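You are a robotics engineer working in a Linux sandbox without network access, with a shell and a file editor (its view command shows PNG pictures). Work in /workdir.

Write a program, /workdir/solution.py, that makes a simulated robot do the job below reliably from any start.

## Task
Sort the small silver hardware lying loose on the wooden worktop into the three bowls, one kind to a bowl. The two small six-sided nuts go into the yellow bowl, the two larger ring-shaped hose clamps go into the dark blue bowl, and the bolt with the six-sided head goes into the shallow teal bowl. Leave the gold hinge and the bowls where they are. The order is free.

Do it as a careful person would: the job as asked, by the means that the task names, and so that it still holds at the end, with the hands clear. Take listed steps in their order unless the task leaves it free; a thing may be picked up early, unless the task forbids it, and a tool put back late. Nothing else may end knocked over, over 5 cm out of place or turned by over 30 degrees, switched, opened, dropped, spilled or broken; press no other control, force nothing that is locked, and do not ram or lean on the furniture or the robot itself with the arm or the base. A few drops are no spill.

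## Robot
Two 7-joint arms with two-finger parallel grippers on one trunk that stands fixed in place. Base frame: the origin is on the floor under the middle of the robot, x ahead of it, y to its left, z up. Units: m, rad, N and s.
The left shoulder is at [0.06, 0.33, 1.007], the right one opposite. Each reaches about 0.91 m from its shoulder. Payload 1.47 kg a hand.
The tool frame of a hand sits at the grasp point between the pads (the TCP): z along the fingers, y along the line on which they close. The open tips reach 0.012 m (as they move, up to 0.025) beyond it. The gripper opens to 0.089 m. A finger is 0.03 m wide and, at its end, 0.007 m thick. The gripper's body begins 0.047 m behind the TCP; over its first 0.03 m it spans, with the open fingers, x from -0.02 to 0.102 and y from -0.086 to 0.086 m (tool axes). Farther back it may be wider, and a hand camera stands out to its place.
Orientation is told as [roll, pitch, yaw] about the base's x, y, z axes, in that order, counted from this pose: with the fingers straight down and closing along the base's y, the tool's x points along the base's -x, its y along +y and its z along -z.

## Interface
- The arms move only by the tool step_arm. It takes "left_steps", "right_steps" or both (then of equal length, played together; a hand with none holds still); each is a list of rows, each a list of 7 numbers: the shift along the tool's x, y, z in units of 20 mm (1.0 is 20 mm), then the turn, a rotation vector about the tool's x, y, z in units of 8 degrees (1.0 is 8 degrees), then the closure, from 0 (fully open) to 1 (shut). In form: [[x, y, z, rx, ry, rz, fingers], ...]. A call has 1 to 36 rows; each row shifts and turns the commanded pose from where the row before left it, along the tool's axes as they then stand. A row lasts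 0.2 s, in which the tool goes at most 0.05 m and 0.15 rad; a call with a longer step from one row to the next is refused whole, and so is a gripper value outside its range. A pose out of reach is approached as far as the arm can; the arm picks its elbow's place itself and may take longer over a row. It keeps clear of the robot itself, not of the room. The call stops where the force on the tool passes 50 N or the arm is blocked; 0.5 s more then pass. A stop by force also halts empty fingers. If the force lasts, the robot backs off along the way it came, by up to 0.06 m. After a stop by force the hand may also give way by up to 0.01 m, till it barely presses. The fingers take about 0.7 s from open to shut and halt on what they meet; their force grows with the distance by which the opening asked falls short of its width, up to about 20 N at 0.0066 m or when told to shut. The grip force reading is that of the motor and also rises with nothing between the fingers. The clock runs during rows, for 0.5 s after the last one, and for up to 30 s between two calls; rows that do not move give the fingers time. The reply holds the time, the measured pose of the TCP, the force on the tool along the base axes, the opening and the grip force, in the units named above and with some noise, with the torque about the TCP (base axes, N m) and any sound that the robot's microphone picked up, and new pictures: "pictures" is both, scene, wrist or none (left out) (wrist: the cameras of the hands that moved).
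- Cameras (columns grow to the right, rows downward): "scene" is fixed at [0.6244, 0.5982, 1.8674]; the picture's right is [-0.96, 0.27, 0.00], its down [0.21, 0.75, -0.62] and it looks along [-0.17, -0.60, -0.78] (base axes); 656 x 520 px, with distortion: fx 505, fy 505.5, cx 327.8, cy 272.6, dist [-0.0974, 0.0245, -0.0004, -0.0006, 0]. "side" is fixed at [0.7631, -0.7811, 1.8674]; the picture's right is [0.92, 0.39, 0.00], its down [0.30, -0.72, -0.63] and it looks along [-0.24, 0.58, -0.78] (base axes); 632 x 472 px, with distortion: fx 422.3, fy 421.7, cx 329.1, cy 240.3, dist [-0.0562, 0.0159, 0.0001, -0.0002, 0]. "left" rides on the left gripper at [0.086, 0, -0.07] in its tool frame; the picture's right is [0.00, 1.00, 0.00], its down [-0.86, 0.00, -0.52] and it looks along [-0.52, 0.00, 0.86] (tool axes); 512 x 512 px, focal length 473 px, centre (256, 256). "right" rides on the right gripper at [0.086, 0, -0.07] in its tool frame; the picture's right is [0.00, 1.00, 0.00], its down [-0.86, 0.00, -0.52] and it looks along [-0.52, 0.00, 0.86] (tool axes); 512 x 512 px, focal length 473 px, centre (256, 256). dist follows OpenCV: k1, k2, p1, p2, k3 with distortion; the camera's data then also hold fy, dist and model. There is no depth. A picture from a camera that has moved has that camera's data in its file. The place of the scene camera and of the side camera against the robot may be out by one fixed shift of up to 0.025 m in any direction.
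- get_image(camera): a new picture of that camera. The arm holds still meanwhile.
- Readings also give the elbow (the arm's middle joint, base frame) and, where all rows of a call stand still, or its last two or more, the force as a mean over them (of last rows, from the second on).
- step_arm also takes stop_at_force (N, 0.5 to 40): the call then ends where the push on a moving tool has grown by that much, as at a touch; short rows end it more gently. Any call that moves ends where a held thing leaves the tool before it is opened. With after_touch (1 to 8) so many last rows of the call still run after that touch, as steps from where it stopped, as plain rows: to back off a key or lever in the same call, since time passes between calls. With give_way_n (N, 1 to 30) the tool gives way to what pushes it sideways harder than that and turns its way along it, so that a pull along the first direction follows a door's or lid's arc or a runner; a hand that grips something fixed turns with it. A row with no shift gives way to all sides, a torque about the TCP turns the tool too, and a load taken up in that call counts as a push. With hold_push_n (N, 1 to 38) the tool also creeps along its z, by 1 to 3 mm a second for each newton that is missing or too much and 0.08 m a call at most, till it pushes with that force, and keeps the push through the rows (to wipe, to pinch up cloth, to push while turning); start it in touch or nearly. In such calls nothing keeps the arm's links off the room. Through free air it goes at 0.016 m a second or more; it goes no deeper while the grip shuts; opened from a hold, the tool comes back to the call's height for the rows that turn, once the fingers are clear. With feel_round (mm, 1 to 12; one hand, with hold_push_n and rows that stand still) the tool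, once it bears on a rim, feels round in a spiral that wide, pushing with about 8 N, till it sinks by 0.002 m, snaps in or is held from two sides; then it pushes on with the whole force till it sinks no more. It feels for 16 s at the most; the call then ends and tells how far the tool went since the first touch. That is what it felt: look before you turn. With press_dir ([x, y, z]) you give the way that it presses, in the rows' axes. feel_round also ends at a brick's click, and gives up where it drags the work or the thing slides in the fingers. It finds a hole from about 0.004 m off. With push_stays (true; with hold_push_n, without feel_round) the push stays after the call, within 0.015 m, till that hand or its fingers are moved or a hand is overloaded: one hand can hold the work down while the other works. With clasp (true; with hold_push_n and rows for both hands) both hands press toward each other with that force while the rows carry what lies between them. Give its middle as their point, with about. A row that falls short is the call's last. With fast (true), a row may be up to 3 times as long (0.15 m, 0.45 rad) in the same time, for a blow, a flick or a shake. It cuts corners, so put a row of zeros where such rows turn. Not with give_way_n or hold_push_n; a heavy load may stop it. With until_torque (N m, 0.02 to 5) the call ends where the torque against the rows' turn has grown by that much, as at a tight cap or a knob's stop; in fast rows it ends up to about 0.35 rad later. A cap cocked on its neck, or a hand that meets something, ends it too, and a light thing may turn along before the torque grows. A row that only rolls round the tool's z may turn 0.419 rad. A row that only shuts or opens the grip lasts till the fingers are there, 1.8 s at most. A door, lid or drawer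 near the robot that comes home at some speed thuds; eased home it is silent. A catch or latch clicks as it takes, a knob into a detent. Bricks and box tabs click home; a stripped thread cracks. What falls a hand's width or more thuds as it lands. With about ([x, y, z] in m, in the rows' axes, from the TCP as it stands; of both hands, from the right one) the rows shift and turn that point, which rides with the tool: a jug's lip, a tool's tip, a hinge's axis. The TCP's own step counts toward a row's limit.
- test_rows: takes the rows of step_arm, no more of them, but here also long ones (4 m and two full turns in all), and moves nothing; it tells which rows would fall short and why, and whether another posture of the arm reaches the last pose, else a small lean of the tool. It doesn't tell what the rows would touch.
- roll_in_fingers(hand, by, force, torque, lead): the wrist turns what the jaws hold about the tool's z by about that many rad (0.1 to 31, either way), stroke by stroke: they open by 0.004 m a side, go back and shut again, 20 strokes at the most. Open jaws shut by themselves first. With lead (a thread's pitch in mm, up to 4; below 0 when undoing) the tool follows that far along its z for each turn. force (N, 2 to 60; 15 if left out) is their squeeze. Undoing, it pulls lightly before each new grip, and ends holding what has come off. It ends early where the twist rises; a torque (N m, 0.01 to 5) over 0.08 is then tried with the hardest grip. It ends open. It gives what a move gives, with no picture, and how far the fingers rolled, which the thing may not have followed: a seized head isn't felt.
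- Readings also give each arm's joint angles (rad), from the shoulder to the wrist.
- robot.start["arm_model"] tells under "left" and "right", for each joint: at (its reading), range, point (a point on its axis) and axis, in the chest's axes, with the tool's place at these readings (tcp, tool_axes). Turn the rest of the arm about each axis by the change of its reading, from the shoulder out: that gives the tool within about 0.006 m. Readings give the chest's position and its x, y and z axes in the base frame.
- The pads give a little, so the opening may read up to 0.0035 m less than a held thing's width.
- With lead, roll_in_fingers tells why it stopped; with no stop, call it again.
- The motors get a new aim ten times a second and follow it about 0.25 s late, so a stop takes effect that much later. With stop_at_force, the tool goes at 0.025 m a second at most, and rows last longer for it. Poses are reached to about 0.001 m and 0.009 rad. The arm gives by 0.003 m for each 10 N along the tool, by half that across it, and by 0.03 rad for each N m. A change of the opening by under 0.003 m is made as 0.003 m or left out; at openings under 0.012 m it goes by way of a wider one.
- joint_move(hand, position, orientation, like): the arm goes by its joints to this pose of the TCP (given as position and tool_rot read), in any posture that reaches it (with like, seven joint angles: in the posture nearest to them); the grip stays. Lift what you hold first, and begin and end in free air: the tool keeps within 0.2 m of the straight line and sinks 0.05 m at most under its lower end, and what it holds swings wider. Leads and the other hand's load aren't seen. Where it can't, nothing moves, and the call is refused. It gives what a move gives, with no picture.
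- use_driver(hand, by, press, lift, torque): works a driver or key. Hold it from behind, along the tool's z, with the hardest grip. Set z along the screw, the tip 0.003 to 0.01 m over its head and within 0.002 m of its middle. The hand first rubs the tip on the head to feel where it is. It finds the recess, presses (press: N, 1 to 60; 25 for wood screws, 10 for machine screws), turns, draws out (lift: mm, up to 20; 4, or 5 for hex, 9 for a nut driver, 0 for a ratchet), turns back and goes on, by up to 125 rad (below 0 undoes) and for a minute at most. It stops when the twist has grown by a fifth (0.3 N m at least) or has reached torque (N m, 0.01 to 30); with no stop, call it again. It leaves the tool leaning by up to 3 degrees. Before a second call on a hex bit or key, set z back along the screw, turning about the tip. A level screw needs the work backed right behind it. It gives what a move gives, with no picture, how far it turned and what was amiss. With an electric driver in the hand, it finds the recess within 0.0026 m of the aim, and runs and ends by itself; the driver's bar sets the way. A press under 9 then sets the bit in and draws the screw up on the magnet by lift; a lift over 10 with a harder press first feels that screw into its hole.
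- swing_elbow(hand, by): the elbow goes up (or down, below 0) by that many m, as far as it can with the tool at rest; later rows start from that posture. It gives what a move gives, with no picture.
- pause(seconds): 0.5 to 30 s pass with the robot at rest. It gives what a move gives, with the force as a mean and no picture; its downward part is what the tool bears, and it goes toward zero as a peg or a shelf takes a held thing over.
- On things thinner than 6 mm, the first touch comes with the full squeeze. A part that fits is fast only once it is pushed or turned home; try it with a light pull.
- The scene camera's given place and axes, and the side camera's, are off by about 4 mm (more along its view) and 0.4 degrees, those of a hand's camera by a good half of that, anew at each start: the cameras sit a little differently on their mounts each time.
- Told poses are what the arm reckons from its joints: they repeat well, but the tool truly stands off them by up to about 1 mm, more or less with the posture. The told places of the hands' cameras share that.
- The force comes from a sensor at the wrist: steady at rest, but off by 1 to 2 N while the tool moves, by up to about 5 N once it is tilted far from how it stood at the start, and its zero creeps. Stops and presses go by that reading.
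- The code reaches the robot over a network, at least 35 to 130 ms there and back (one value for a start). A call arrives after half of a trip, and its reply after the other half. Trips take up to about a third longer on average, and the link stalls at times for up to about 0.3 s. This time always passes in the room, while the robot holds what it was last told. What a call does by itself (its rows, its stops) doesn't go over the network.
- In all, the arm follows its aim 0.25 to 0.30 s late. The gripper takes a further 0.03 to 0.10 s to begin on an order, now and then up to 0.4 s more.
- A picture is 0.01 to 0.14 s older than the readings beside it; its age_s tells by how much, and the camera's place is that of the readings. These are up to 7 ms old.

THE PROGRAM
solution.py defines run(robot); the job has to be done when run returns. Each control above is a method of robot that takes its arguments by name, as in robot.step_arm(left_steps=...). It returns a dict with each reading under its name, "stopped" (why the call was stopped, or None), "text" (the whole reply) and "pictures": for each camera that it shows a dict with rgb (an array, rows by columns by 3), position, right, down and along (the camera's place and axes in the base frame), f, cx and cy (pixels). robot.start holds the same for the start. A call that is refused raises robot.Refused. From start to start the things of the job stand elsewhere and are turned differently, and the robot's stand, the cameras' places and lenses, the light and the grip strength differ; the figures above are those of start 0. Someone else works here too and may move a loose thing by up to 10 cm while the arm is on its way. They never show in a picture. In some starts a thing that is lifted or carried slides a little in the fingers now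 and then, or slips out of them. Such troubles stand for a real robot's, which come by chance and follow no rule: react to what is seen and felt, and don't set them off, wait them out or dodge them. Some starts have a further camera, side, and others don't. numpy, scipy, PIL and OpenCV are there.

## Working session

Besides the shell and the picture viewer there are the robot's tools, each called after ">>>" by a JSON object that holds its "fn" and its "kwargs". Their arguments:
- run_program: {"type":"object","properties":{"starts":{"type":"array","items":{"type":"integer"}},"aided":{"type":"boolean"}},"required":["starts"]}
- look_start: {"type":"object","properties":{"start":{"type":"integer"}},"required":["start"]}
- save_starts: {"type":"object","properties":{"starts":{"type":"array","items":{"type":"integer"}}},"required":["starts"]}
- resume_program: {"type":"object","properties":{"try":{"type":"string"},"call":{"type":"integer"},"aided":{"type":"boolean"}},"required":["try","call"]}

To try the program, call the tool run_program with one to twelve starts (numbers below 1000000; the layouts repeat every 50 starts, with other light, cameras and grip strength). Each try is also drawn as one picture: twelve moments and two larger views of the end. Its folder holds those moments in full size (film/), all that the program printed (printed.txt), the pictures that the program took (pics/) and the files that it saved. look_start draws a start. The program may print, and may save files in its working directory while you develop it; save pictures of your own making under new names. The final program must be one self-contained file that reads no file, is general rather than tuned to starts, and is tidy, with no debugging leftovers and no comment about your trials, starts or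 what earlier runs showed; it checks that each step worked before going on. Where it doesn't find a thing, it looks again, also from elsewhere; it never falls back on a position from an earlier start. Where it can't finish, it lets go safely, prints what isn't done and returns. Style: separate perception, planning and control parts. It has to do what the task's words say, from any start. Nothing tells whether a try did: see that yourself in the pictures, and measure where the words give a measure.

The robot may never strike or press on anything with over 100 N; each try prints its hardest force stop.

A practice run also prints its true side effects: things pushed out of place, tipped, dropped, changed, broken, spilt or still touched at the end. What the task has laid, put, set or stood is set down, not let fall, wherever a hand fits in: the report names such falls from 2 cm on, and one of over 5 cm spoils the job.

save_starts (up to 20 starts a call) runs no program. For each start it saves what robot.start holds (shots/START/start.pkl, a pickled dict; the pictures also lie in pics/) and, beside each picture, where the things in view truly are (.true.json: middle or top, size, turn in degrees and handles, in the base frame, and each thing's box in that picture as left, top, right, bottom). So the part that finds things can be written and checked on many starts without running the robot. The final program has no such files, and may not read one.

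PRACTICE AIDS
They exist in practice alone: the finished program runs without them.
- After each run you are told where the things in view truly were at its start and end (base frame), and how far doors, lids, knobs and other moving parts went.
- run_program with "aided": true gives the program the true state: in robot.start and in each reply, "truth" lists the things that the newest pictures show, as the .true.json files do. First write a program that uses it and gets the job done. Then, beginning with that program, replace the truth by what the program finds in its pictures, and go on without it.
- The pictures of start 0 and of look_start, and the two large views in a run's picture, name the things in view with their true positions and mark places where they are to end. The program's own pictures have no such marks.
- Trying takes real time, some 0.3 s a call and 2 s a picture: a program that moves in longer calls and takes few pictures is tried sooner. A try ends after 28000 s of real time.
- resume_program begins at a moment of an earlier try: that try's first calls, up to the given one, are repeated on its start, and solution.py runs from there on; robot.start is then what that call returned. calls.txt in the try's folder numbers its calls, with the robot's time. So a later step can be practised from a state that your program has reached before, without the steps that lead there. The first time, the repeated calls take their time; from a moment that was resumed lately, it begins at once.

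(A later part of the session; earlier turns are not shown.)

>>> {"fn": "run_program", "kwargs": {"starts": [0,1,2,3,4,5,6,7,8,9], "aided": true}}

```text
start 0: the program ran to its end; ended at 64 s after 52 calls; force stops 0; side effects: none; picture: runs/004_start0/film.png
truly, at the start (base frame, m): hex nut middle [0.495, 0.334, 0.945], turned -128.0 degrees; dog bowl middle [0.479, 0.041, 0.975], turned 158.0 degrees; hex nut middle [0.544, -0.592, 0.945], turned 82.0 degrees; hose clamp middle [0.556, 0.256, 0.946], turned -18.0 degrees; dog bowl middle [0.53, -0.202, 0.975], turned -90.0 degrees; hose clamp middle [0.558, -0.505, 0.946], turned 87.0 degrees; hex bolt middle [0.652, -0.347, 0.949], turned 129.0 degrees; water pan middle [0.76, -0.092, 0.968], turned -90.0 degrees
truly, at the end (base frame, m): hex nut middle [0.495, 0.334, 0.945], turned -128.0 degrees; dog bowl middle [0.479, 0.041, 0.975], turned 158.0 degrees; hex nut middle [0.544, -0.592, 0.945], turned 82.0 degrees; hose clamp middle [0.556, 0.256, 0.946], turned -18.0 degrees; dog bowl middle [0.53, -0.202, 0.975], turned -90.0 degrees; hose clamp middle [0.558, -0.505, 0.946], turned 87.0 degrees; hex bolt middle [0.652, -0.347, 0.949], turned 129.0 degrees; water pan middle [0.76, -0.092, 0.968], turned -90.0 degrees
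 0.0007  0.0009 -0.001 ] 0.004 q [-0.487, -0.129, 0.593, 1.602, 0.072, 1.649, -0.019] el [0.0791, 0.3069, 1.3032] F [-0.1, -0.1, -0.2] w 0.0888 None
left t 41.1 n 7 err [-0.0008 -0.0005  0.0009] 0.005 q [-0.77, -0.349, 0.225, 1.578, 0.106, 1.607, -0.084] el [0.0309, 0.2849, 1.2999] F [0.2, -0.4, -0.2] w 0.0888 None
right t 42.6 n 4 err [-0.0011  0.0002  0.0003] 0.007 q [0.881, -0.757, -0.929, 1.943, -0.85, 1.262, 0.557] el [-0.0211, -0.4942, 1.2421] F [-0.1, -0.2, 0.1] w 0.0888 None
right t 43.9 n 3 err [0.001  0.0004 0.0004] 0.005 q [0.956, -0.731, -1.126, 2.091, -0.946, 1.037, 0.637] el [-0.0041, -0.5041, 1.24] F [-0.2, 0.0, 0.2] w 0.0888 None
right t 46.1 n 4 err [ 0.     -0.0003 -0.0001] 0.01 q [1.662, -0.665, -1.705, 1.461, -0.656, 1.566, 0.428] el [0.1289, -0.5109, 1.2332] F [0.1, 0.0, 0.2] w 0.0487 None
right t 47.8 n 4 err [-0.     -0.0004  0.0006] 0.003 q [1.456, -0.515, -1.524, 1.328, -0.529, 1.805, 0.314] el [0.096, -0.477, 1.2631] F [0.0, 0.1, -0.3] w 0.0888 None
right t 49.4 n 5 err [0.0004 0.0003 0.0003] 0.005 q [0.892, -0.738, -0.829, 2.018, -0.768, 1.225, 0.536] el [-0.0169, -0.4869, 1.248] F [-0.2, 0.5, 0.1] w 0.0888 None
right t 50.6 n 3 err [-0.0004 -0.0008  0.0001] 0.005 q [0.944, -0.691, -1.016, 2.171, -0.852, 0.983, 0.592] el [-0.001, -0.4899, 1.2501] F [0.1, 0.1, 0.1] w 0.0888 None
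right t 52.9 n 8 err [ 0.0006  0.0008 -0.0008] 0.003 q [1.712, -0.646, -1.613, 1.559, -0.648, 1.557, -0.154] el [0.1372, -0.499, 1.2399] F [-0.4, 0.3, 0.2] w 0.0487 None
right t 54.5 n 4 err [-0.0011 -0.0005  0.0003] 0.007 q [1.412, -0.524, -1.318, 1.466, -0.517, 1.78, -0.241] el [0.0892, -0.472, 1.2672] F [-0.3, 0.0, -0.1] w 0.0888 None
right t 57.0 n 6 err [ 0.0004 -0.0009 -0.0005] 0.003 q [1.29, -0.473, -1.04, 1.852, -0.583, 1.079, 0.389] el [0.0732, -0.4482, 1.2802] F [0.0, -0.1, 0.2] w 0.0888 None
right t 59.0 n 3 err [ 0.0001  0.0004 -0.    ] 0.001 q [1.426, -0.396, -1.285, 1.983, -0.593, 0.827, 0.403] el [0.0949, -0.436, 1.283] F [0.0, 0.0, 0.2] w 0.0888 None
right t 60.7 n 5 err [ 0.      0.0002 -0.0002] 0.001 q [2.435, -0.644, -2.053, 1.22, -0.562, 1.583, 0.496] el [0.239, -0.4221, 1.227] F [0.0, 0.1, 0.2] w 0.0487 None
right t 62.2 n 4 err [-0.0003 -0.0004  0.0008] 0.004 q [2.269, -0.443, -1.904, 1.176, -0.431, 1.785, 0.452] el [0.1889, -0.4061, 1.264] F [0.2, -0.5, 0.4] w 0.0888 None
right t 64.2 n 7 err [0.0009 0.0012 0.0009] 0.006 q [1.672, 0.475, -2.508, 1.559, 0.391, 1.677, -0.312] el [0.0811, -0.231, 1.287] F [0.0, 0.1, -0.5] w 0.0888 None

start 1: the program ran to its end; ended at 64 s after 52 calls; force stops 0; side effects: none; picture: runs/004_start1/film.png
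truly, at the start (base frame, m): hex nut middle [0.625, 0.264, 0.945], turned 41.0 degrees; dog bowl middle [0.53, 0.108, 0.975], turned 0.0 degrees; hex nut middle [0.562, -0.505, 0.945], turned -100.0 degrees; hose clamp middle [0.673, 0.168, 0.946], turned -135.0 degrees; dog bowl middle [0.501, -0.137, 0.975], turned -8.0 degrees; hose clamp middle [0.759, -0.359, 0.946], turned -28.0 degrees; hex bolt middle [0.575, -0.31, 0.949], turned 66.0 degrees; water pan middle [0.76, -0.002, 0.968], turned -90.0 degrees
truly, at the end (base frame, m): hex nut middle [0.625, 0.264, 0.945], turned 41.0 degrees; dog bowl middle [0.53, 0.108, 0.975], turned 0.0 degrees; hex nut middle [0.562, -0.505, 0.945], turned -100.0 degrees; hose clamp middle [0.673, 0.168, 0.946], turned -135.0 degrees; dog bowl middle [0.501, -0.137, 0.975], turned -8.0 degrees; hose clamp middle [0.759, -0.359, 0.946], turned -28.0 degrees; hex bolt middle [0.575, -0.31, 0.949], turned 66.0 degrees; water pan middle [0.76, -0.002, 0.968], turned -90.0 degrees
t 37.5 n 4 err [ 0.0006 -0.0013 -0.0012] 0.004 q [-0.094, 0.403, 0.599, 1.025, -0.239, 1.723, 0.159] el [0.2171, 0.315, 1.2591] F [0.3, -0.1, -0.6] w 0.0887 None
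left t 40.1 n 10 err [0.0002 0.0006 0.0017] 0.005 q [-0.625, -0.335, 0.124, 1.573, 0.063, 1.602, -0.052] el [0.0249, 0.297, 1.301] F [0.2, -0.1, -0.2] w 0.0887 None
right t 41.5 n 4 err [-0.0005 -0.0004  0.0005] 0.012 q [0.457, -0.499, -0.62, 2.037, -0.419, 1.049, 0.295] el [-0.019, -0.4031, 1.2848] F [0.4, 0.1, 0.3] w 0.0887 None
right t 42.7 n 3 err [ 0.0004  0.0007 -0.0006] 0.005 q [0.49, -0.396, -0.728, 2.211, -0.438, 0.759, 0.318] el [0.0091, -0.397, 1.292] F [0.3, 0.5, -0.7] w 0.0887 None
right t 45.5 n 11 err [0.0003 0.0003 0.0001] 0.01 q [0.538, 0.309, -1.035, 1.578, 0.269, 1.405, -1.175] el [0.1819, -0.31, 1.278] F [0.0, 0.5, -0.5] w 0.0488 None
right t 47.1 n 4 err [-0.0003 -0.0012  0.0004] 0.006 q [0.648, 0.019, -1.051, 1.471, 0.019, 1.656, -1.044] el [0.113, -0.3469, 1.299] F [0.4, 0.2, -0.4] w 0.0887 None
right t 49.5 n 9 err [ 0.0003 -0.0001 -0.0006] 0.007 q [0.759, 0.309, -0.988, 1.429, 0.353, 1.054, -0.197] el [0.1752, -0.2819, 1.277] F [0.0, 0.0, 0.0] w 0.0887 None
right t 51.5 n 3 err [ 0.0002  0.0002 -0.0001] 0.004 q [0.684, 0.41, -0.895, 1.553, 0.461, 0.848, -0.269] el [0.2, -0.2692, 1.2631] F [0.1, 0.6, -0.3] w 0.0887 None
right t 52.5 n 2 err [-0.0003 -0.0005  0.0008] 0.007 q [0.511, 0.586, -0.827, 1.262, 0.489, 1.182, -0.25] el [0.2462, -0.2699, 1.231] F [-0.1, 0.4, -0.3] w 0.0488 None
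right t 54.8 n 4 err [ 0.0011 -0.0004 -0.0011] 0.005 q [0.656, 0.356, -0.939, 1.264, 0.337, 1.374, -0.19] el [0.1901, -0.283, 1.271] F [0.4, 0.4, 0.0] w 0.0887 None
right t 57.0 n 4 err [-0.0002  0.0009  0.001 ] 0.011 q [0.878, -0.576, -0.602, 2.079, -0.48, 1.086, 0.372] el [0.0041, -0.4438, 1.2759] F [0.4, 0.6, 0.0] w 0.0887 None
right t 58.2 n 3 err [-0.0005  0.0002  0.0004] 0.004 q [0.895, -0.483, -0.731, 2.241, -0.515, 0.813, 0.374] el [0.024, -0.4312, 1.2852] F [0.3, 0.5, -0.2] w 0.0887 None
right t 61.0 n 7 err [ 0.0005 -0.0009 -0.0002] 0.002 q [0.913, 0.209, -0.981, 1.649, 0.178, 1.379, 0.264] el [0.1491, -0.286, 1.287] F [0.4, 0.6, -0.1] w 0.0488 None
right t 62.6 n 4 err [-0.0007 -0.0008 -0.0002] 0.002 q [1.018, -0.112, -0.897, 1.559, -0.086, 1.651, 0.469] el [0.0952, -0.3521, 1.3019] F [-0.1, 0.0, -0.2] w 0.0887 None
right t 64.4 n 6 err [ 0.0004  0.0009 -0.0001] 0.01 q [0.852, -0.585, -0.714, 1.555, -0.552, 1.745, 0.428] el [0.0009, -0.4499, 1.2729] F [0.8, 0.6, -0.6] w 0.0887 None

start 2: the program ran to its end; ended at 74 s after 52 calls; force stops 0; side effects: none; picture: runs/004_start2/film.png
truly, at the start (base frame, m): hex nut middle [0.533, 0.189, 0.945], turned -168.0 degrees; dog bowl middle [0.53, 0.042, 0.975], turned 0.0 degrees; hex nut middle [0.601, -0.524, 0.945], turned 108.0 degrees; hose clamp middle [0.649, 0.362, 0.946], turned 36.0 degrees; dog bowl middle [0.487, -0.207, 0.975], turned 60.0 degrees; hose clamp middle [0.69, -0.307, 0.946], turned -108.0 degrees; hex bolt middle [0.766, -0.481, 0.949], turned 150.0 degrees; water pan middle [0.76, -0.068, 0.968], turned -90.0 degrees
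truly, at the end (base frame, m): hex nut middle [0.533, 0.189, 0.945], turned -168.0 degrees; dog bowl middle [0.53, 0.042, 0.975], turned 0.0 degrees; hex nut middle [0.601, -0.524, 0.945], turned 108.0 degrees; hose clamp middle [0.649, 0.362, 0.946], turned 36.0 degrees; dog bowl middle [0.487, -0.207, 0.975], turned 60.0 degrees; hose clamp middle [0.69, -0.307, 0.946], turned -108.0 degrees; hex bolt middle [0.766, -0.481, 0.949], turned 150.0 degrees; water pan middle [0.76, -0.068, 0.968], turned -90.0 degrees
2.8 n 4 err [0.0006 0.0008 0.0008] 0.006 q [-0.623, 0.29, 0.738, 1.187, -0.199, 1.738, -1.169] el [0.1791, 0.372, 1.277] F [0.3, -0.2, 0.1] w 0.0889 None
left t 46.4 n 15 err [ 0.0003  0.     -0.0008] 0.002 q [-1.025, -0.379, 0.391, 1.581, 0.197, 1.613, -0.161] el [0.0441, 0.2659, 1.297] F [-0.2, -0.4, -0.3] w 0.0889 None
right t 48.9 n 5 err [-0.0009 -0.0009  0.0002] 0.007 q [0.517, -0.349, -0.735, 1.923, -0.333, 0.995, 0.218] el [0.022, -0.392, 1.2961] F [-0.6, -0.6, 1.2] w 0.0889 None
right t 50.2 n 3 err [-0.0004 -0.001   0.0005] 0.005 q [0.536, -0.211, -0.824, 2.073, -0.257, 0.726, 0.175] el [0.0568, -0.377, 1.3009] F [-0.3, -0.6, 0.8] w 0.0889 None
right t 53.5 n 12 err [-0.0001  0.0004 -0.0008] 0.007 q [0.267, 0.459, -0.841, 1.347, 0.342, 1.482, -1.283] el [0.226, -0.325, 1.254] F [-0.1, 0.0, 0.2] w 0.0488 None
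right t 55.0 n 4 err [0.0001 0.0013 0.    ] 0.006 q [0.319, 0.243, -0.874, 1.271, 0.188, 1.705, -1.237] el [0.1699, -0.3359, 1.2829] F [0.1, 0.5, -0.2] w 0.0889 None
right t 57.5 n 9 err [ 0.0008 -0.0002 -0.0001] 0.006 q [0.656, -0.066, -0.593, 1.737, -0.054, 0.967, 0.035] el [0.097, -0.339, 1.3022] F [0.2, 0.0, 1.3] w 0.0889 None
right t 58.9 n 3 err [-0.0001 -0.0007 -0.0001] 0.003 q [0.621, 0.051, -0.599, 1.878, 0.044, 0.721, -0.026] el [0.1249, -0.3198, 1.2971] F [-0.1, 0.0, 0.9] w 0.0889 None
right t 62.1 n 11 err [0.0005 0.0002 0.    ] 0.005 q [0.456, 0.635, -0.723, 1.058, 0.407, 1.541, 0.85] el [0.2601, -0.2709, 1.22] F [-0.3, 0.1, 0.4] w 0.0488 None
right t 63.6 n 4 err [-0.0008 -0.0011 -0.0002] 0.004 q [0.529, 0.415, -0.754, 1.042, 0.293, 1.74, 0.89] el [0.2101, -0.2841, 1.2601] F [0.4, 0.0, 0.0] w 0.0889 None
right t 66.3 n 10 err [-0.0004  0.001   0.0002] 0.004 q [0.422, 0.244, -0.754, 1.48, 0.244, 0.918, -0.148] el [0.173, -0.318, 1.282] F [-0.8, 0.3, 1.6] w 0.0889 None
right t 67.9 n 3 err [-0.     -0.0007 -0.0003] 0.005 q [0.361, 0.367, -0.686, 1.576, 0.356, 0.73, -0.209] el [0.2051, -0.3109, 1.266] F [-0.6, -0.4, 0.9] w 0.0889 None
right t 69.1 n 2 err [0.0006 0.0008 0.    ] 0.007 q [0.246, 0.527, -0.644, 1.316, 0.391, 1.035, -0.206] el [0.2459, -0.3159, 1.239] F [-0.4, -0.6, 0.8] w 0.0488 None
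right t 71.4 n 4 err [ 0.0007  0.0002 -0.001 ] 0.005 q [0.358, 0.291, -0.747, 1.325, 0.253, 1.237, -0.166] el [0.186, -0.3209, 1.2769] F [-0.4, -0.1, 0.8] w 0.0889 None
right t 73.6 n 7 err [-0.0005  0.0009  0.0011] 0.007 q [0.447, -0.442, -0.557, 1.573, -0.328, 1.648, 0.271] el [-0.0051, -0.392, 1.2909] F [-1.2, -0.4, 1.0] w 0.0889 None

start 3: the program ran to its end; ended at 72 s after 52 calls; force stops 0; side effects: none; picture: runs/004_start3/film.png
truly, at the start (base frame, m): hex nut middle [0.649, 0.337, 0.945], turned -18.0 degrees; dog bowl middle [0.472, 0.113, 0.975], turned 168.0 degrees; hex nut middle [0.514, -0.356, 0.945], turned -109.0 degrees; hose clamp middle [0.762, 0.331, 0.946], turned -39.0 degrees; dog bowl middle [0.482, -0.175, 0.975], turned 91.0 degrees; hose clamp middle [0.745, -0.483, 0.946], turned 26.0 degrees; hex bolt middle [0.675, -0.194, 0.949], turned -13.0 degrees; water pan middle [0.76, -0.03, 0.968], turned -90.0 degrees
truly, at the end (base frame, m): hex nut middle [0.649, 0.337, 0.945], turned -18.0 degrees; dog bowl middle [0.472, 0.113, 0.975], turned 168.0 degrees; hex nut middle [0.514, -0.356, 0.945], turned -109.0 degrees; hose clamp middle [0.762, 0.331, 0.946], turned -39.0 degrees; dog bowl middle [0.482, -0.175, 0.975], turned 91.0 degrees; hose clamp middle [0.745, -0.483, 0.946], turned 26.0 degrees; hex bolt middle [0.675, -0.194, 0.949], turned -13.0 degrees; water pan middle [0.76, -0.03, 0.968], turned -90.0 degrees; line spool middle [0.71, -0.59, 0.951], turned -90.0 degrees
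.049 None
left t 42.2 n 4 err [0.0009 0.     0.0006] 0.006 q [-0.415, 0.278, 0.527, 1.264, -0.161, 1.346, 0.087] el [0.184, 0.356, 1.2763] F [-0.2, -0.1, 0.3] w 0.0889 None
left t 44.5 n 8 err [-0.0007 -0.0005  0.0006] 0.008 q [-0.742, -0.353, 0.201, 1.587, 0.105, 1.599, -0.079] el [0.028, 0.2871, 1.3002] F [0.3, 0.0, 0.1] w 0.0889 None
right t 46.2 n 5 err [0.0002 0.0006 0.0001] 0.004 q [0.864, -0.841, -0.55, 2.211, -0.644, 1.241, 0.517] el [-0.041, -0.491, 1.2359] F [0.0, 0.3, 0.1] w 0.0889 None
right t 48.2 n 3 err [-0.0004  0.0005  0.0009] 0.006 q [0.871, -0.787, -0.707, 2.391, -0.742, 0.986, 0.555] el [-0.029, -0.489, 1.242] F [-0.1, 0.1, 0.2] w 0.0889 None
right t 51.3 n 8 err [ 0.0003 -0.0005 -0.0015] 0.004 q [1.115, -0.187, -1.082, 1.892, -0.168, 1.344, 0.623] el [0.088, -0.3769, 1.299] F [0.1, 0.2, 0.2] w 0.049 None
right t 53.6 n 4 err [ 0.0003  0.0005 -0.0003] 0.005 q [1.025, -0.445, -0.794, 1.752, -0.314, 1.702, 0.785] el [0.0441, -0.4289, 1.287] F [0.2, 0.3, 0.1] w 0.0889 None
right t 56.4 n 7 err [-0.0012 -0.0005  0.0023] 0.004 q [0.679, 0.374, -1.161, 1.422, 0.469, 1.075, -0.272] el [0.189, -0.288, 1.272] F [0.2, 0.1, -0.1] w 0.0889 None
right t 57.7 n 3 err [-0.     -0.0003 -0.0005] 0.004 q [0.613, 0.494, -1.07, 1.536, 0.604, 0.892, -0.349] el [0.218, -0.275, 1.2529] F [0.1, 0.2, 0.1] w 0.0889 None
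right t 59.0 n 2 err [ 0.0004  0.0004 -0.0003] 0.003 q [0.401, 0.651, -0.972, 1.246, 0.613, 1.222, -0.302] el [0.2621, -0.2909, 1.2222] F [0.0, 0.3, 0.3] w 0.049 None
right t 61.3 n 4 err [ 0.0004  0.0006 -0.0006] 0.007 q [0.545, 0.421, -1.105, 1.255, 0.452, 1.396, -0.257] el [0.205, -0.2969, 1.265] F [-0.1, 0.2, 0.3] w 0.0889 None
right t 63.3 n 7 err [-0.0006 -0.0012  0.001 ] 0.005 q [1.236, -0.112, -0.949, 1.744, -0.134, 0.967, 0.098] el [0.1, -0.3459, 1.3023] F [0.3, -0.4, 0.3] w 0.0889 None
right t 65.2 n 3 err [-0.0002  0.0016  0.0002] 0.004 q [1.182, 0.07, -0.986, 1.871, 0.096, 0.733, -0.065] el [0.1189, -0.3009, 1.2969] F [0.1, 0.3, 0.2] w 0.0889 None
right t 68.1 n 7 err [ 0.0005 -0.0008 -0.0006] 0.006 q [0.709, 0.679, -0.878, 1.056, 0.51, 1.566, 0.134] el [0.2461, -0.224, 1.214] F [0.1, 0.1, 0.2] w 0.049 None
right t 69.8 n 4 err [-0.0006 -0.      0.0008] 0.006 q [0.808, 0.468, -0.913, 1.018, 0.382, 1.768, 0.211] el [0.201, -0.2422, 1.254] F [-0.2, 0.1, 0.6] w 0.0889 None
right t 72.4 n 10 err [-0.0003  0.0008  0.0015] 0.007 q [0.93, -0.611, -0.735, 1.532, -0.595, 1.785, 0.471] el [0.007, -0.46, 1.2689] F [0.4, 0.2, -0.3] w 0.0889 None

start 4: the program ran to its end; ended at 72 s after 52 calls; force stops 0; side effects: none; picture: runs/004_start4/film.png
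truly, at the start (base frame, m): hex nut middle [0.44, 0.341, 0.945], turned -99.0 degrees; dog bowl middle [0.499, 0.12, 0.975], turned -91.0 degrees; hex nut middle [0.535, -0.539, 0.945], turned -119.0 degrees; hose clamp middle [0.743, 0.155, 0.946], turned 57.0 degrees; dog bowl middle [0.497, -0.137, 0.975], turned -70.0 degrees; hose clamp middle [0.451, -0.356, 0.946], turned -32.0 degrees; hex bolt middle [0.664, -0.456, 0.949], turned -102.0 degrees; water pan middle [0.76, -0.02, 0.968], turned -90.0 degrees
truly, at the end (base frame, m): hex nut middle [0.44, 0.341, 0.945], turned -99.0 degrees; dog bowl middle [0.499, 0.12, 0.975], turned -91.0 degrees; hex nut middle [0.535, -0.539, 0.945], turned -119.0 degrees; hose clamp middle [0.743, 0.155, 0.946], turned 57.0 degrees; dog bowl middle [0.497, -0.137, 0.975], turned -70.0 degrees; hose clamp middle [0.451, -0.356, 0.946], turned -32.0 degrees; hex bolt middle [0.664, -0.456, 0.949], turned -102.0 degrees; water pan middle [0.76, -0.02, 0.968], turned -90.0 degrees; line spool middle [0.71, -0.59, 0.951], turned -90.0 degrees
-0.0007  0.0008 -0.0016] 0.004 q [-0.101, 0.264, 0.48, 1.288, -0.154, 1.312, 0.106] el [0.1831, 0.3178, 1.278] F [0.0, 0.3, 0.1] w 0.0888 None
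left t 44.5 n 11 err [-0.001  -0.0004  0.0014] 0.006 q [-0.541, -0.342, 0.07, 1.583, 0.03, 1.597, -0.021] el [0.02, 0.3018, 1.301] F [-0.3, -0.1, 0.9] w 0.0888 None
right t 46.0 n 4 err [-0.0004  0.0002 -0.0006] 0.006 q [0.841, -0.794, -0.819, 2.032, -0.808, 1.272, 0.56] el [-0.034, -0.4929, 1.238] F [0.4, -0.5, -0.3] w 0.0888 None
right t 48.1 n 3 err [ 0.0004 -0.0018  0.0008] 0.006 q [0.885, -0.759, -1.0, 2.194, -0.922, 1.028, 0.641] el [-0.02, -0.4981, 1.2389] F [0.2, -0.5, 0.0] w 0.0888 None
right t 50.5 n 8 err [-0.0006  0.0011  0.0002] 0.004 q [1.58, -0.489, -1.686, 1.621, -0.489, 1.468, 0.859] el [0.1139, -0.4731, 1.2629] F [0.4, -0.3, 0.0] w 0.0488 None
right t 52.4 n 4 err [ 0.001  -0.0003  0.0008] 0.005 q [1.227, -0.382, -1.356, 1.487, -0.38, 1.731, 0.75] el [0.0751, -0.4399, 1.2831] F [0.2, 0.6, -0.2] w 0.0888 None
right t 55.1 n 10 err [ 0.0002 -0.0005 -0.0006] 0.008 q [0.887, -1.059, -0.449, 2.311, -0.682, 1.414, 0.607] el [-0.0689, -0.5239, 1.1919] F [0.3, -0.4, -0.2] w 0.0888 None
right t 56.4 n 3 err [0.0001 0.0004 0.0003] 0.006 q [0.885, -1.068, -0.611, 2.522, -0.833, 1.192, 0.663] el [-0.0661, -0.5319, 1.1861] F [0.2, -0.5, -0.1] w 0.0888 None
right t 58.9 n 9 err [0.     0.0002 0.0005] 0.007 q [1.342, -0.768, -1.005, 2.059, -0.623, 1.56, -0.112] el [0.0621, -0.5189, 1.2371] F [0.3, 0.1, 0.0] w 0.0488 None
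right t 60.6 n 4 err [ 0.0001 -0.0004 -0.0001] 0.006 q [1.229, -0.81, -0.707, 1.894, -0.518, 1.874, -0.096] el [0.03, -0.515, 1.2382] F [0.1, -0.2, -0.1] w 0.0888 None
right t 63.4 n 10 err [ 0.0003 -0.0001 -0.0004] 0.005 q [1.349, -0.52, -1.216, 1.751, -0.681, 1.127, 0.419] el [0.079, -0.467, 1.27] F [0.1, -0.2, -0.3] w 0.0888 None
right t 64.6 n 3 err [-0.0005 -0.0004 -0.001 ] 0.003 q [1.494, -0.51, -1.454, 1.878, -0.747, 0.906, 0.48] el [0.1011, -0.471, 1.2661] F [0.3, -0.6, -0.6] w 0.0888 None
right t 67.2 n 9 err [0.0007 0.0001 0.0002] 0.006 q [2.332, -0.834, -1.899, 1.018, -0.784, 1.717, -0.309] el [0.2538, -0.4608, 1.191] F [0.5, -0.4, -0.5] w 0.0488 None
right t 69.6 n 4 err [ 0.0002  0.0005 -0.0006] 0.002 q [2.22, -0.656, -1.784, 0.969, -0.686, 1.922, -0.346] el [0.2143, -0.448, 1.2331] F [0.1, 0.0, -0.1] w 0.0888 None
right t 72.1 n 9 err [-0.0004  0.0007  0.0005] 0.005 q [0.846, -0.585, -0.709, 1.555, -0.552, 1.744, 0.438] el [-0.0001, -0.4493, 1.273] F [0.4, -0.5, -0.4] w 0.0888 None

start 5: the program ran to its end; ended at 70 s after 52 calls; force stops 0; side effects: none; picture: runs/004_start5/film.png
truly, at the start (base frame, m): hex nut middle [0.439, 0.46, 0.945], turned -59.0 degrees; dog bowl middle [0.483, 0.15, 0.975], turned -19.0 degrees; hex nut middle [0.456, -0.456, 0.945], turned 26.0 degrees; hose clamp middle [0.655, 0.337, 0.946], turned 122.0 degrees; dog bowl middle [0.629, -0.237, 0.975], turned -169.0 degrees; hose clamp middle [0.479, -0.259, 0.946], turned -78.0 degrees; hex bolt middle [0.728, -0.397, 0.949], turned -162.0 degrees; water pan middle [0.76, 0.016, 0.968], turned -90.0 degrees
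truly, at the end (base frame, m): hex nut middle [0.439, 0.46, 0.945], turned -59.0 degrees; dog bowl middle [0.483, 0.15, 0.975], turned -19.0 degrees; hex nut middle [0.456, -0.456, 0.945], turned 26.0 degrees; hose clamp middle [0.655, 0.337, 0.946], turned 122.0 degrees; dog bowl middle [0.629, -0.237, 0.975], turned -169.0 degrees; hose clamp middle [0.479, -0.259, 0.946], turned -78.0 degrees; hex bolt middle [0.728, -0.397, 0.949], turned -162.0 degrees; water pan middle [0.76, 0.016, 0.968], turned -90.0 degrees; line spool middle [0.71, -0.49, 0.951], turned -90.0 degrees
.0005 -0.0008] 0.006 q [-0.152, 0.251, 0.182, 1.173, -0.047, 1.724, -0.963] el [0.183, 0.3389, 1.278] F [0.0, 0.2, -0.2] w 0.0888 None
left t 43.1 n 13 err [-0.0011 -0.0004 -0.0003] 0.003 q [-0.456, -0.344, 0.009, 1.592, 0.005, 1.59, -0.007] el [0.016, 0.3082, 1.301] F [0.0, -0.6, 0.5] w 0.0888 None
right t 45.3 n 4 err [-0.0004 -0.0019 -0.0005] 0.004 q [0.803, -1.07, -0.545, 2.255, -0.801, 1.459, 0.653] el [-0.0841, -0.5179, 1.1868] F [-0.6, -0.3, -0.7] w 0.0888 None
right t 46.5 n 3 err [-0.      0.0007  0.0003] 0.004 q [0.81, -1.077, -0.716, 2.456, -0.944, 1.248, 0.733] el [-0.0801, -0.5269, 1.181] F [-0.3, 0.4, -0.6] w 0.0888 None
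right t 48.9 n 9 err [ 0.0001 -0.0005  0.0002] 0.008 q [1.033, -0.567, -1.054, 2.005, -0.489, 1.45, 1.103] el [0.0299, -0.47, 1.2681] F [-0.5, 0.3, 0.0] w 0.0488 None
right t 50.4 n 4 err [0.0001 0.0015 0.0002] 0.007 q [0.89, -0.679, -0.759, 1.838, -0.468, 1.803, 1.129] el [-0.0091, -0.473, 1.2591] F [0.1, 0.6, -0.1] w 0.0888 None
right t 53.5 n 12 err [ 0.0003 -0.0007  0.    ] 0.003 q [1.176, -0.967, -0.518, 2.255, -0.712, 1.356, 0.607] el [0.0009, -0.5388, 1.2112] F [-0.1, 0.0, -0.5] w 0.0888 None
right t 54.7 n 3 err [-0.0004 -0.     -0.    ] 0.004 q [1.18, -0.969, -0.698, 2.445, -0.853, 1.133, 0.66] el [0.0082, -0.545, 1.2059] F [-0.8, 0.1, -0.4] w 0.0888 None
right t 57.7 n 12 err [ 0.0002 -0.0003  0.0006] 0.006 q [1.752, -0.789, -1.126, 1.95, -0.698, 1.592, -0.515] el [0.141, -0.5102, 1.2299] F [-0.1, 0.1, -0.1] w 0.0488 None
right t 59.2 n 4 err [-0.0005 -0.0003 -0.0003] 0.007 q [1.641, -0.777, -0.819, 1.805, -0.565, 1.868, -0.476] el [0.111, -0.5071, 1.241] F [-0.4, -0.1, -0.2] w 0.0888 None
right t 63.3 n 14 err [ 0.0004  0.0019 -0.0012] 0.007 q [1.831, -0.524, -1.541, 1.541, -0.716, 1.152, 0.403] el [0.1479, -0.457, 1.262] F [-0.3, 0.4, -0.5] w 0.0888 None
right t 64.5 n 3 err [ 0.0005 -0.      0.0004] 0.005 q [1.939, -0.599, -1.71, 1.646, -0.822, 0.972, 0.475] el [0.1701, -0.4709, 1.2451] F [-0.6, 0.3, -0.7] w 0.0888 None
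right t 65.7 n 3 err [-0.0005 -0.0007  0.0007] 0.006 q [2.374, -0.78, -1.941, 1.15, -0.777, 1.457, 0.358] el [0.252, -0.4472, 1.202] F [-0.1, 0.2, -0.1] w 0.0488 None
right t 67.2 n 4 err [-0.      0.001  -0.0013] 0.006 q [2.203, -0.579, -1.782, 1.159, -0.648, 1.628, 0.325] el [0.2019, -0.437, 1.246] F [-0.1, 0.3, -0.6] w 0.0888 None
right t 69.5 n 7 err [0.0008 0.0001 0.001 ] 0.004 q [0.962, -0.627, -0.74, 1.532, -0.616, 1.792, 0.482] el [0.0079, -0.4659, 1.2671] F [0.2, 0.0, -0.1] w 0.0888 None

start 6: the program ran to its end; ended at 72 s after 52 calls; force stops 0; side effects: none; picture: runs/004_start6/film.png
truly, at the start (base frame, m): hex nut middle [0.766, 0.229, 0.945], turned -23.0 degrees; dog bowl middle [0.581, 0.163, 0.975], turned 1.0 degrees; hex nut middle [0.764, -0.34, 0.945], turned 75.0 degrees; hose clamp middle [0.63, 0.34, 0.946], turned 86.0 degrees; dog bowl middle [0.56, -0.176, 0.975], turned -1.0 degrees; hose clamp middle [0.826, -0.278, 0.946], turned -4.0 degrees; hex bolt middle [0.698, -0.265, 0.949], turned -140.0 degrees; water pan middle [0.86, -0.008, 0.968], turned -90.0 degrees
truly, at the end (base frame, m): hex nut middle [0.766, 0.229, 0.945], turned -23.0 degrees; dog bowl middle [0.581, 0.163, 0.975], turned 1.0 degrees; hex nut middle [0.764, -0.34, 0.945], turned 75.0 degrees; hose clamp middle [0.63, 0.34, 0.946], turned 86.0 degrees; dog bowl middle [0.56, -0.176, 0.975], turned -1.0 degrees; hose clamp middle [0.826, -0.278, 0.946], turned -4.0 degrees; hex bolt middle [0.698, -0.265, 0.949], turned -140.0 degrees; water pan middle [0.86, -0.008, 0.968], turned -90.0 degrees
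02  0.0009 -0.0006] 0.004 q [-0.351, 0.148, 0.375, 1.316, -0.052, 1.688, -0.677] el [0.1529, 0.343, 1.2889] F [-0.1, 0.1, -0.7] w 0.0889 None
left t 48.3 n 11 err [ 0.001  -0.0004  0.001 ] 0.003 q [-0.654, -0.339, 0.147, 1.576, 0.072, 1.6, -0.058] el [0.0258, 0.2951, 1.301] F [0.2, -0.2, -0.3] w 0.0889 None
right t 51.6 n 9 err [-0.0002 -0.0017  0.0002] 0.006 q [0.527, 0.23, -0.639, 1.445, 0.185, 1.004, -0.103] el [0.169, -0.303, 1.283] F [-0.2, -0.3, -0.1] w 0.0889 None
right t 53.7 n 3 err [-0.0004  0.0004  0.    ] 0.004 q [0.482, 0.335, -0.59, 1.566, 0.272, 0.794, -0.164] el [0.195, -0.292, 1.2691] F [-0.2, -0.3, 0.0] w 0.0889 None
right t 55.1 n 2 err [0.0005 0.0003 0.0005] 0.006 q [0.368, 0.518, -0.553, 1.269, 0.321, 1.129, -0.168] el [0.2419, -0.2889, 1.239] F [-0.2, 0.0, -0.3] w 0.0488 None
right t 56.7 n 4 err [-0.0007  0.0009 -0.0017] 0.006 q [0.456, 0.265, -0.586, 1.299, 0.171, 1.316, -0.091] el [0.1798, -0.3039, 1.2778] F [0.0, 0.1, -0.7] w 0.0889 None
right t 58.4 n 4 err [ 0.0002 -0.0001  0.0007] 0.006 q [0.529, 0.223, -0.522, 1.555, 0.192, 0.681, -0.117] el [0.1682, -0.2969, 1.2829] F [0.0, -0.5, -0.3] w 0.0889 None
right t 59.7 n 3 err [ 0.0001 -0.      0.0009] 0.003 q [0.517, 0.374, -0.515, 1.646, 0.354, 0.463, -0.225] el [0.203, -0.279, 1.263] F [-0.3, 0.0, -0.5] w 0.0889 None
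right t 60.9 n 2 err [-0.0001  0.0002 -0.0012] 0.004 q [0.452, 0.503, -0.508, 1.4, 0.342, 0.773, -0.185] el [0.2341, -0.2742, 1.2419] F [-0.2, -0.5, -0.1] w 0.0488 None
right t 62.9 n 4 err [-0.0001 -0.0007  0.0005] 0.006 q [0.546, 0.229, -0.555, 1.447, 0.171, 0.972, -0.094] el [0.168, -0.2969, 1.2819] F [0.1, -0.3, -0.3] w 0.0889 None
right t 64.8 n 2 err [ 0.0009 -0.0001 -0.0008] 0.002 q [0.641, -0.026, -0.524, 1.707, -0.026, 0.956, 0.024] el [0.1057, -0.328, 1.301] F [-0.2, -0.5, -0.4] w 0.0889 None
right t 66.1 n 3 err [-0.0004 -0.0001  0.0011] 0.002 q [0.606, 0.087, -0.522, 1.826, 0.065, 0.74, -0.04] el [0.1329, -0.3111, 1.2949] F [-0.1, -0.2, -0.3] w 0.0889 None
right t 67.9 n 4 err [ 0.0004  0.0006 -0.0007] 0.005 q [0.429, 0.578, -0.534, 1.096, 0.297, 1.461, -0.143] el [0.2511, -0.2721, 1.2278] F [0.0, 0.1, 0.0] w 0.0488 None
right t 69.6 n 4 err [-0.0001 -0.0009  0.    ] 0.003 q [0.489, 0.367, -0.546, 1.072, 0.195, 1.676, -0.093] el [0.202, -0.285, 1.2651] F [0.1, -0.1, -0.5] w 0.0889 None
right t 72.2 n 9 err [ 0.0002 -0.0007  0.0004] 0.004 q [0.461, -0.443, -0.569, 1.573, -0.333, 1.646, 0.267] el [-0.0041, -0.3941, 1.2909] F [-0.4, 0.0, -0.2] w 0.0889 None

start 7: the program ran to its end; ended at 71 s after 52 calls; force stops 0; side effects: none; picture: runs/004_start7/film.png
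truly, at the start (base frame, m): hex nut middle [0.655, 0.431, 0.945], turned -77.0 degrees; dog bowl middle [0.63, 0.148, 0.975], turned 0.0 degrees; hex nut middle [0.709, -0.48, 0.945], turned 152.0 degrees; hose clamp middle [0.597, 0.354, 0.946], turned -146.0 degrees; dog bowl middle [0.615, -0.164, 0.975], turned 94.0 degrees; hose clamp middle [0.755, -0.37, 0.946], turned -159.0 degrees; hex bolt middle [0.835, -0.393, 0.949], turned 18.0 degrees; water pan middle [0.86, 0.038, 0.968], turned -90.0 degrees
truly, at the end (base frame, m): hex nut middle [0.655, 0.431, 0.945], turned -77.0 degrees; dog bowl middle [0.63, 0.148, 0.975], turned 0.0 degrees; hex nut middle [0.709, -0.48, 0.945], turned 152.0 degrees; hose clamp middle [0.597, 0.354, 0.946], turned -146.0 degrees; dog bowl middle [0.615, -0.164, 0.975], turned 94.0 degrees; hose clamp middle [0.755, -0.37, 0.946], turned -159.0 degrees; hex bolt middle [0.835, -0.393, 0.949], turned 18.0 degrees; water pan middle [0.86, 0.038, 0.968], turned -90.0 degrees
.8 n 4 err [-0.0002  0.0009 -0.0003] 0.003 q [-0.541, 0.016, 0.494, 1.47, -0.005, 1.655, -1.143] el [0.116, 0.3349, 1.299] F [-0.4, 0.0, -0.1] w 0.0888 None
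left t 47.3 n 14 err [ 0.0006  0.0003 -0.0005] 0.009 q [-0.876, -0.353, 0.293, 1.578, 0.15, 1.609, -0.12] el [0.037, 0.279, 1.2989] F [0.3, 0.1, -0.1] w 0.0888 None
right t 49.4 n 7 err [-0.0008 -0.     -0.0015] 0.009 q [0.424, 0.086, -0.705, 1.6, 0.093, 0.984, -0.072] el [0.133, -0.3342, 1.2951] F [0.0, -0.4, -0.2] w 0.0888 None
right t 51.5 n 3 err [-0.0008 -0.0006  0.0019] 0.005 q [0.454, 0.211, -0.749, 1.73, 0.22, 0.761, -0.138] el [0.1639, -0.319, 1.2861] F [0.3, -0.1, 0.1] w 0.0888 None
right t 53.0 n 3 err [ 0.0007  0.0003 -0.0009] 0.005 q [0.197, 0.579, -0.665, 1.164, 0.375, 1.347, -0.188] el [0.2572, -0.3243, 1.2302] F [0.2, -0.5, -0.4] w 0.0488 None
right t 55.3 n 4 err [-0.0004  0.0003  0.0001] 0.004 q [0.25, 0.353, -0.703, 1.152, 0.253, 1.546, -0.159] el [0.203, -0.329, 1.2677] F [0.2, -0.3, 0.0] w 0.0888 None
right t 56.8 n 4 err [ 0.0002  0.0001 -0.0009] 0.005 q [0.471, 0.209, -0.613, 1.463, 0.161, 1.012, -0.094] el [0.165, -0.31, 1.2849] F [-0.1, -0.1, 0.6] w 0.0888 None
right t 58.0 n 3 err [0.0007 0.0004 0.0008] 0.005 q [0.482, 0.323, -0.635, 1.58, 0.278, 0.803, -0.166] el [0.193, -0.2961, 1.2711] F [0.1, -0.6, 0.5] w 0.0888 None
right t 60.0 n 2 err [-0.0009 -0.0004  0.0013] 0.007 q [0.347, 0.527, -0.593, 1.253, 0.339, 1.178, -0.171] el [0.2441, -0.2951, 1.2381] F [0.3, -0.7, -0.1] w 0.0488 None
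right t 61.6 n 4 err [-0.0009 -0.0006 -0.0015] 0.008 q [0.429, 0.276, -0.625, 1.285, 0.19, 1.353, -0.117] el [0.182, -0.3081, 1.2771] F [-0.1, -0.1, -0.2] w 0.0888 None
right t 63.8 n 4 err [ 0.0003  0.001  -0.0004] 0.005 q [0.442, 0.241, -0.599, 1.569, 0.239, 0.632, -0.15] el [0.1741, -0.3091, 1.281] F [-0.1, -0.1, 0.6] w 0.0888 None
right t 65.0 n 3 err [ 0.0004 -0.0001 -0.0001] 0.007 q [0.391, 0.394, -0.543, 1.641, 0.433, 0.429, -0.283] el [0.2129, -0.296, 1.2599] F [-0.2, 0.1, 0.2] w 0.0888 None
right t 66.5 n 2 err [0.0002 0.0001 0.0002] 0.002 q [0.333, 0.518, -0.552, 1.403, 0.394, 0.737, -0.218] el [0.2429, -0.296, 1.2391] F [0.2, -0.2, 0.6] w 0.0488 None
right t 68.2 n 4 err [-0.0001  0.0004 -0.0002] 0.004 q [0.442, 0.232, -0.621, 1.475, 0.202, 0.909, -0.124] el [0.1718, -0.3111, 1.2818] F [-0.2, -0.4, 0.6] w 0.0888 None
right t 70.6 n 9 err [0.0002 0.0022 0.0003] 0.006 q [0.398, -0.426, -0.531, 1.574, -0.304, 1.644, 0.255] el [-0.004, -0.3849, 1.2921] F [0.8, -0.3, -0.1] w 0.0888 None

start 8: the program ran to its end; ended at 70 s after 52 calls; force stops 0; side effects: none; picture: runs/004_start8/film.png
truly, at the start (base frame, m): hex nut middle [0.717, 0.312, 0.945], turned -162.0 degrees; dog bowl middle [0.475, 0.255, 0.975], turned -2.0 degrees; hex nut middle [0.503, -0.423, 0.945], turned -51.0 degrees; hose clamp middle [0.622, 0.365, 0.946], turned -65.0 degrees; dog bowl middle [0.53, -0.063, 0.975], turned -90.0 degrees; hose clamp middle [0.596, -0.28, 0.946], turned -115.0 degrees; hex bolt middle [0.83, -0.189, 0.949], turned 37.0 degrees; water pan middle [0.76, 0.047, 0.968], turned -90.0 degrees
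truly, at the end (base frame, m): hex nut middle [0.717, 0.312, 0.945], turned -162.0 degrees; dog bowl middle [0.475, 0.255, 0.975], turned -2.0 degrees; hex nut middle [0.503, -0.423, 0.945], turned -51.0 degrees; hose clamp middle [0.622, 0.365, 0.946], turned -65.0 degrees; dog bowl middle [0.53, -0.063, 0.975], turned -90.0 degrees; hose clamp middle [0.596, -0.28, 0.946], turned -115.0 degrees; hex bolt middle [0.83, -0.189, 0.949], turned 37.0 degrees; water pan middle [0.76, 0.047, 0.968], turned -90.0 degrees
rr [-0.0005  0.0003 -0.0005] 0.004 q [-0.431, 0.12, 0.403, 1.351, -0.051, 1.681, -0.389] el [0.144, 0.346, 1.292] F [-0.1, -0.1, -0.3] w 0.0888 None
left t 42.5 n 8 err [ 0.0009 -0.0003 -0.0018] 0.003 q [-0.726, -0.346, 0.195, 1.587, 0.094, 1.597, -0.073] el [0.0291, 0.2889, 1.2999] F [-0.3, -0.1, 0.1] w 0.0888 None
right t 44.6 n 4 err [-0.0004 -0.001  -0.0006] 0.005 q [0.375, -0.74, -0.389, 2.243, -0.407, 1.115, 0.314] el [-0.0829, -0.4079, 1.2559] F [-0.2, -0.4, -0.1] w 0.0888 None
right t 45.7 n 3 err [-0.0004 -0.001   0.0005] 0.004 q [0.356, -0.648, -0.463, 2.431, -0.452, 0.836, 0.342] el [-0.062, -0.4, 1.2691] F [0.0, -0.3, 0.2] w 0.0888 None
right t 48.4 n 10 err [0.0012 0.0014 0.0004] 0.006 q [0.721, -0.134, -0.869, 1.894, -0.105, 1.342, -0.775] el [0.0821, -0.364, 1.3021] F [0.0, 0.2, -0.1] w 0.0488 None
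right t 49.8 n 4 err [-0.0012 -0.0008 -0.0005] 0.004 q [0.702, -0.398, -0.707, 1.761, -0.26, 1.682, -0.649] el [0.0241, -0.406, 1.2929] F [-0.3, 0.0, 0.4] w 0.0888 None
right t 51.9 n 8 err [ 0.0003 -0.     -0.0002] 0.004 q [0.611, -0.408, -0.405, 2.039, -0.246, 0.99, 0.188] el [0.0128, -0.3881, 1.2949] F [-0.6, -0.1, 0.4] w 0.0888 None
right t 53.2 n 3 err [-0.0002 -0.0001 -0.0002] 0.005 q [0.634, -0.305, -0.49, 2.199, -0.248, 0.723, 0.178] el [0.039, -0.3759, 1.3] F [-0.1, -0.2, 0.3] w 0.0888 None
right t 56.9 n 15 err [ 0.0004 -0.0001  0.0011] 0.004 q [0.52, 0.23, -0.496, 1.545, 0.113, 1.393, 1.414] el [0.1691, -0.2961, 1.282] F [-0.2, -0.1, 0.2] w 0.0488 None
right t 59.0 n 4 err [ 0.0007  0.0009 -0.0016] 0.004 q [0.564, 0.026, -0.464, 1.461, 0.01, 1.66, 1.501] el [0.1194, -0.321, 1.2989] F [0.0, -0.1, 0.2] w 0.0888 None
right t 63.0 n 17 err [-0.0006  0.0001  0.0016] 0.003 q [0.557, 0.22, -0.412, 1.58, 0.15, 0.593, -0.086] el [0.165, -0.2889, 1.282] F [-0.3, -0.3, 0.5] w 0.0888 None
right t 64.3 n 3 err [-0.0002 -0.0001 -0.0013] 0.003 q [0.48, 0.367, -0.337, 1.662, 0.272, 0.374, -0.185] el [0.202, -0.2748, 1.263] F [0.2, -0.5, -0.4] w 0.0888 None
right t 65.5 n 2 err [-0.0001  0.0004  0.0001] 0.008 q [0.45, 0.483, -0.347, 1.424, 0.248, 0.674, -0.136] el [0.2302, -0.2682, 1.244] F [-0.1, -0.6, 0.1] w 0.0488 None
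right t 67.1 n 4 err [ 0.     -0.      0.0013] 0.005 q [0.532, 0.218, -0.382, 1.47, 0.106, 0.885, -0.038] el [0.165, -0.291, 1.283] F [-0.3, -0.1, 0.6] w 0.0888 None
right t 69.8 n 11 err [ 0.0011 -0.0004  0.0014] 0.004 q [0.337, -0.405, -0.508, 1.564, -0.271, 1.637, 0.22] el [-0.0009, -0.3781, 1.2941] F [0.2, -0.1, 0.1] w 0.0888 None

start 9: the program ran to its end; ended at 76 s after 52 calls; force stops 0; side effects: none; picture: runs/004_start9/film.png
truly, at the start (base frame, m): hex nut middle [0.662, 0.307, 0.945], turned -138.0 degrees; dog bowl middle [0.48, 0.08, 0.975], turned 0.0 degrees; hex nut middle [0.421, -0.355, 0.945], turned -163.0 degrees; hose clamp middle [0.503, 0.368, 0.946], turned -124.0 degrees; dog bowl middle [0.48, -0.14, 0.975], turned -90.0 degrees; hose clamp middle [0.833, -0.413, 0.946], turned -19.0 degrees; hex bolt middle [0.523, -0.29, 0.949], turned 1.0 degrees; water pan middle [0.71, -0.03, 0.968], turned -90.0 degrees
truly, at the end (base frame, m): hex nut middle [0.662, 0.307, 0.945], turned -138.0 degrees; dog bowl middle [0.48, 0.08, 0.975], turned 0.0 degrees; hex nut middle [0.421, -0.355, 0.945], turned -163.0 degrees; hose clamp middle [0.503, 0.368, 0.946], turned -124.0 degrees; dog bowl middle [0.48, -0.14, 0.975], turned -90.0 degrees; hose clamp middle [0.833, -0.413, 0.946], turned -19.0 degrees; hex bolt middle [0.523, -0.29, 0.949], turned 1.0 degrees; water pan middle [0.71, -0.03, 0.968], turned -90.0 degrees
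0.0001 -0.0002  0.001 ] 0.006 q [-0.564, -0.328, 0.358, 1.789, 0.11, 1.656, -1.325] el [0.0301, 0.289, 1.2999] F [-0.4, -0.1, 0.7] w 0.0888 None
left t 49.2 n 14 err [ 0.0015  0.0009 -0.0009] 0.01 q [-0.902, -0.349, 0.314, 1.571, 0.152, 1.614, -0.122] el [0.0399, 0.2779, 1.2991] F [0.4, -0.1, -0.2] w 0.0888 None
right t 51.7 n 5 err [-0.0008 -0.0008  0.0004] 0.01 q [0.447, -1.025, -0.244, 2.381, -0.382, 1.304, 0.354] el [-0.1359, -0.4379, 1.2029] F [0.1, 0.0, 0.4] w 0.0888 None
right t 52.9 n 3 err [-0.0004  0.0009  0.0006] 0.009 q [0.415, -1.002, -0.335, 2.623, -0.449, 1.025, 0.37] el [-0.1339, -0.4352, 1.207] F [0.2, 0.4, 0.3] w 0.0888 None
right t 56.4 n 13 err [ 0.0002 -0.0009  0.    ] 0.004 q [0.222, -0.415, -0.239, 2.196, -0.099, 1.347, 1.3] el [-0.0068, -0.3581, 1.2961] F [-0.3, -0.7, -0.5] w 0.0488 None
right t 58.0 n 4 err [ 0.0001  0.0007 -0.0006] 0.004 q [0.23, -0.585, -0.194, 2.0, -0.11, 1.716, 1.326] el [-0.053, -0.3669, 1.2799] F [0.3, 0.1, -0.4] w 0.0888 None
right t 61.7 n 14 err [ 0.0007  0.0002 -0.0003] 0.004 q [0.262, 0.223, -0.422, 1.569, 0.166, 0.627, -0.106] el [0.173, -0.322, 1.282] F [0.3, 0.2, 0.3] w 0.0888 None
right t 63.0 n 3 err [-0.001   0.0001 -0.0003] 0.003 q [0.258, 0.37, -0.414, 1.662, 0.319, 0.401, -0.211] el [0.2111, -0.3122, 1.263] F [0.3, -0.5, 0.2] w 0.0888 None
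right t 64.3 n 2 err [ 0.0002 -0.0002  0.0001] 0.008 q [0.216, 0.496, -0.424, 1.405, 0.288, 0.723, -0.161] el [0.2421, -0.312, 1.2419] F [0.0, -0.3, 0.4] w 0.0488 None
right t 66.0 n 4 err [-0.0002  0.0001 -0.0004] 0.005 q [0.283, 0.215, -0.468, 1.478, 0.154, 0.902, -0.098] el [0.171, -0.323, 1.2831] F [-0.4, 0.1, 0.4] w 0.0888 None
right t 68.1 n 7 err [-0.001  -0.0012 -0.0002] 0.004 q [0.393, -0.642, -0.204, 2.231, -0.206, 1.049, 0.169] el [-0.06, -0.3912, 1.272] F [-0.2, -0.2, 0.0] w 0.0888 None
right t 69.3 n 3 err [ 0.0011  0.0009 -0.0003] 0.007 q [0.384, -0.541, -0.251, 2.4, -0.215, 0.777, 0.157] el [-0.035, -0.382, 1.284] F [0.3, 0.1, -0.2] w 0.0888 None
right t 72.7 n 12 err [-0.0008 -0.0007  0.0003] 0.007 q [0.246, -0.054, -0.159, 1.861, -0.003, 1.335, 1.162] el [0.0971, -0.3289, 1.3021] F [0.0, -0.3, -0.3] w 0.0488 None
right t 74.3 n 4 err [0.0004 0.0002 0.0002] 0.007 q [0.253, -0.234, -0.122, 1.728, -0.031, 1.648, 1.194] el [0.045, -0.3408, 1.3039] F [-0.1, 0.1, -0.6] w 0.0888 None
right t 76.4 n 7 err [-0.0005  0.     -0.0008] 0.006 q [0.262, -0.396, -0.463, 1.576, -0.243, 1.628, 0.195] el [-0.002, -0.3709, 1.295] F [0.1, 0.6, -0.8] w 0.0888 None
```

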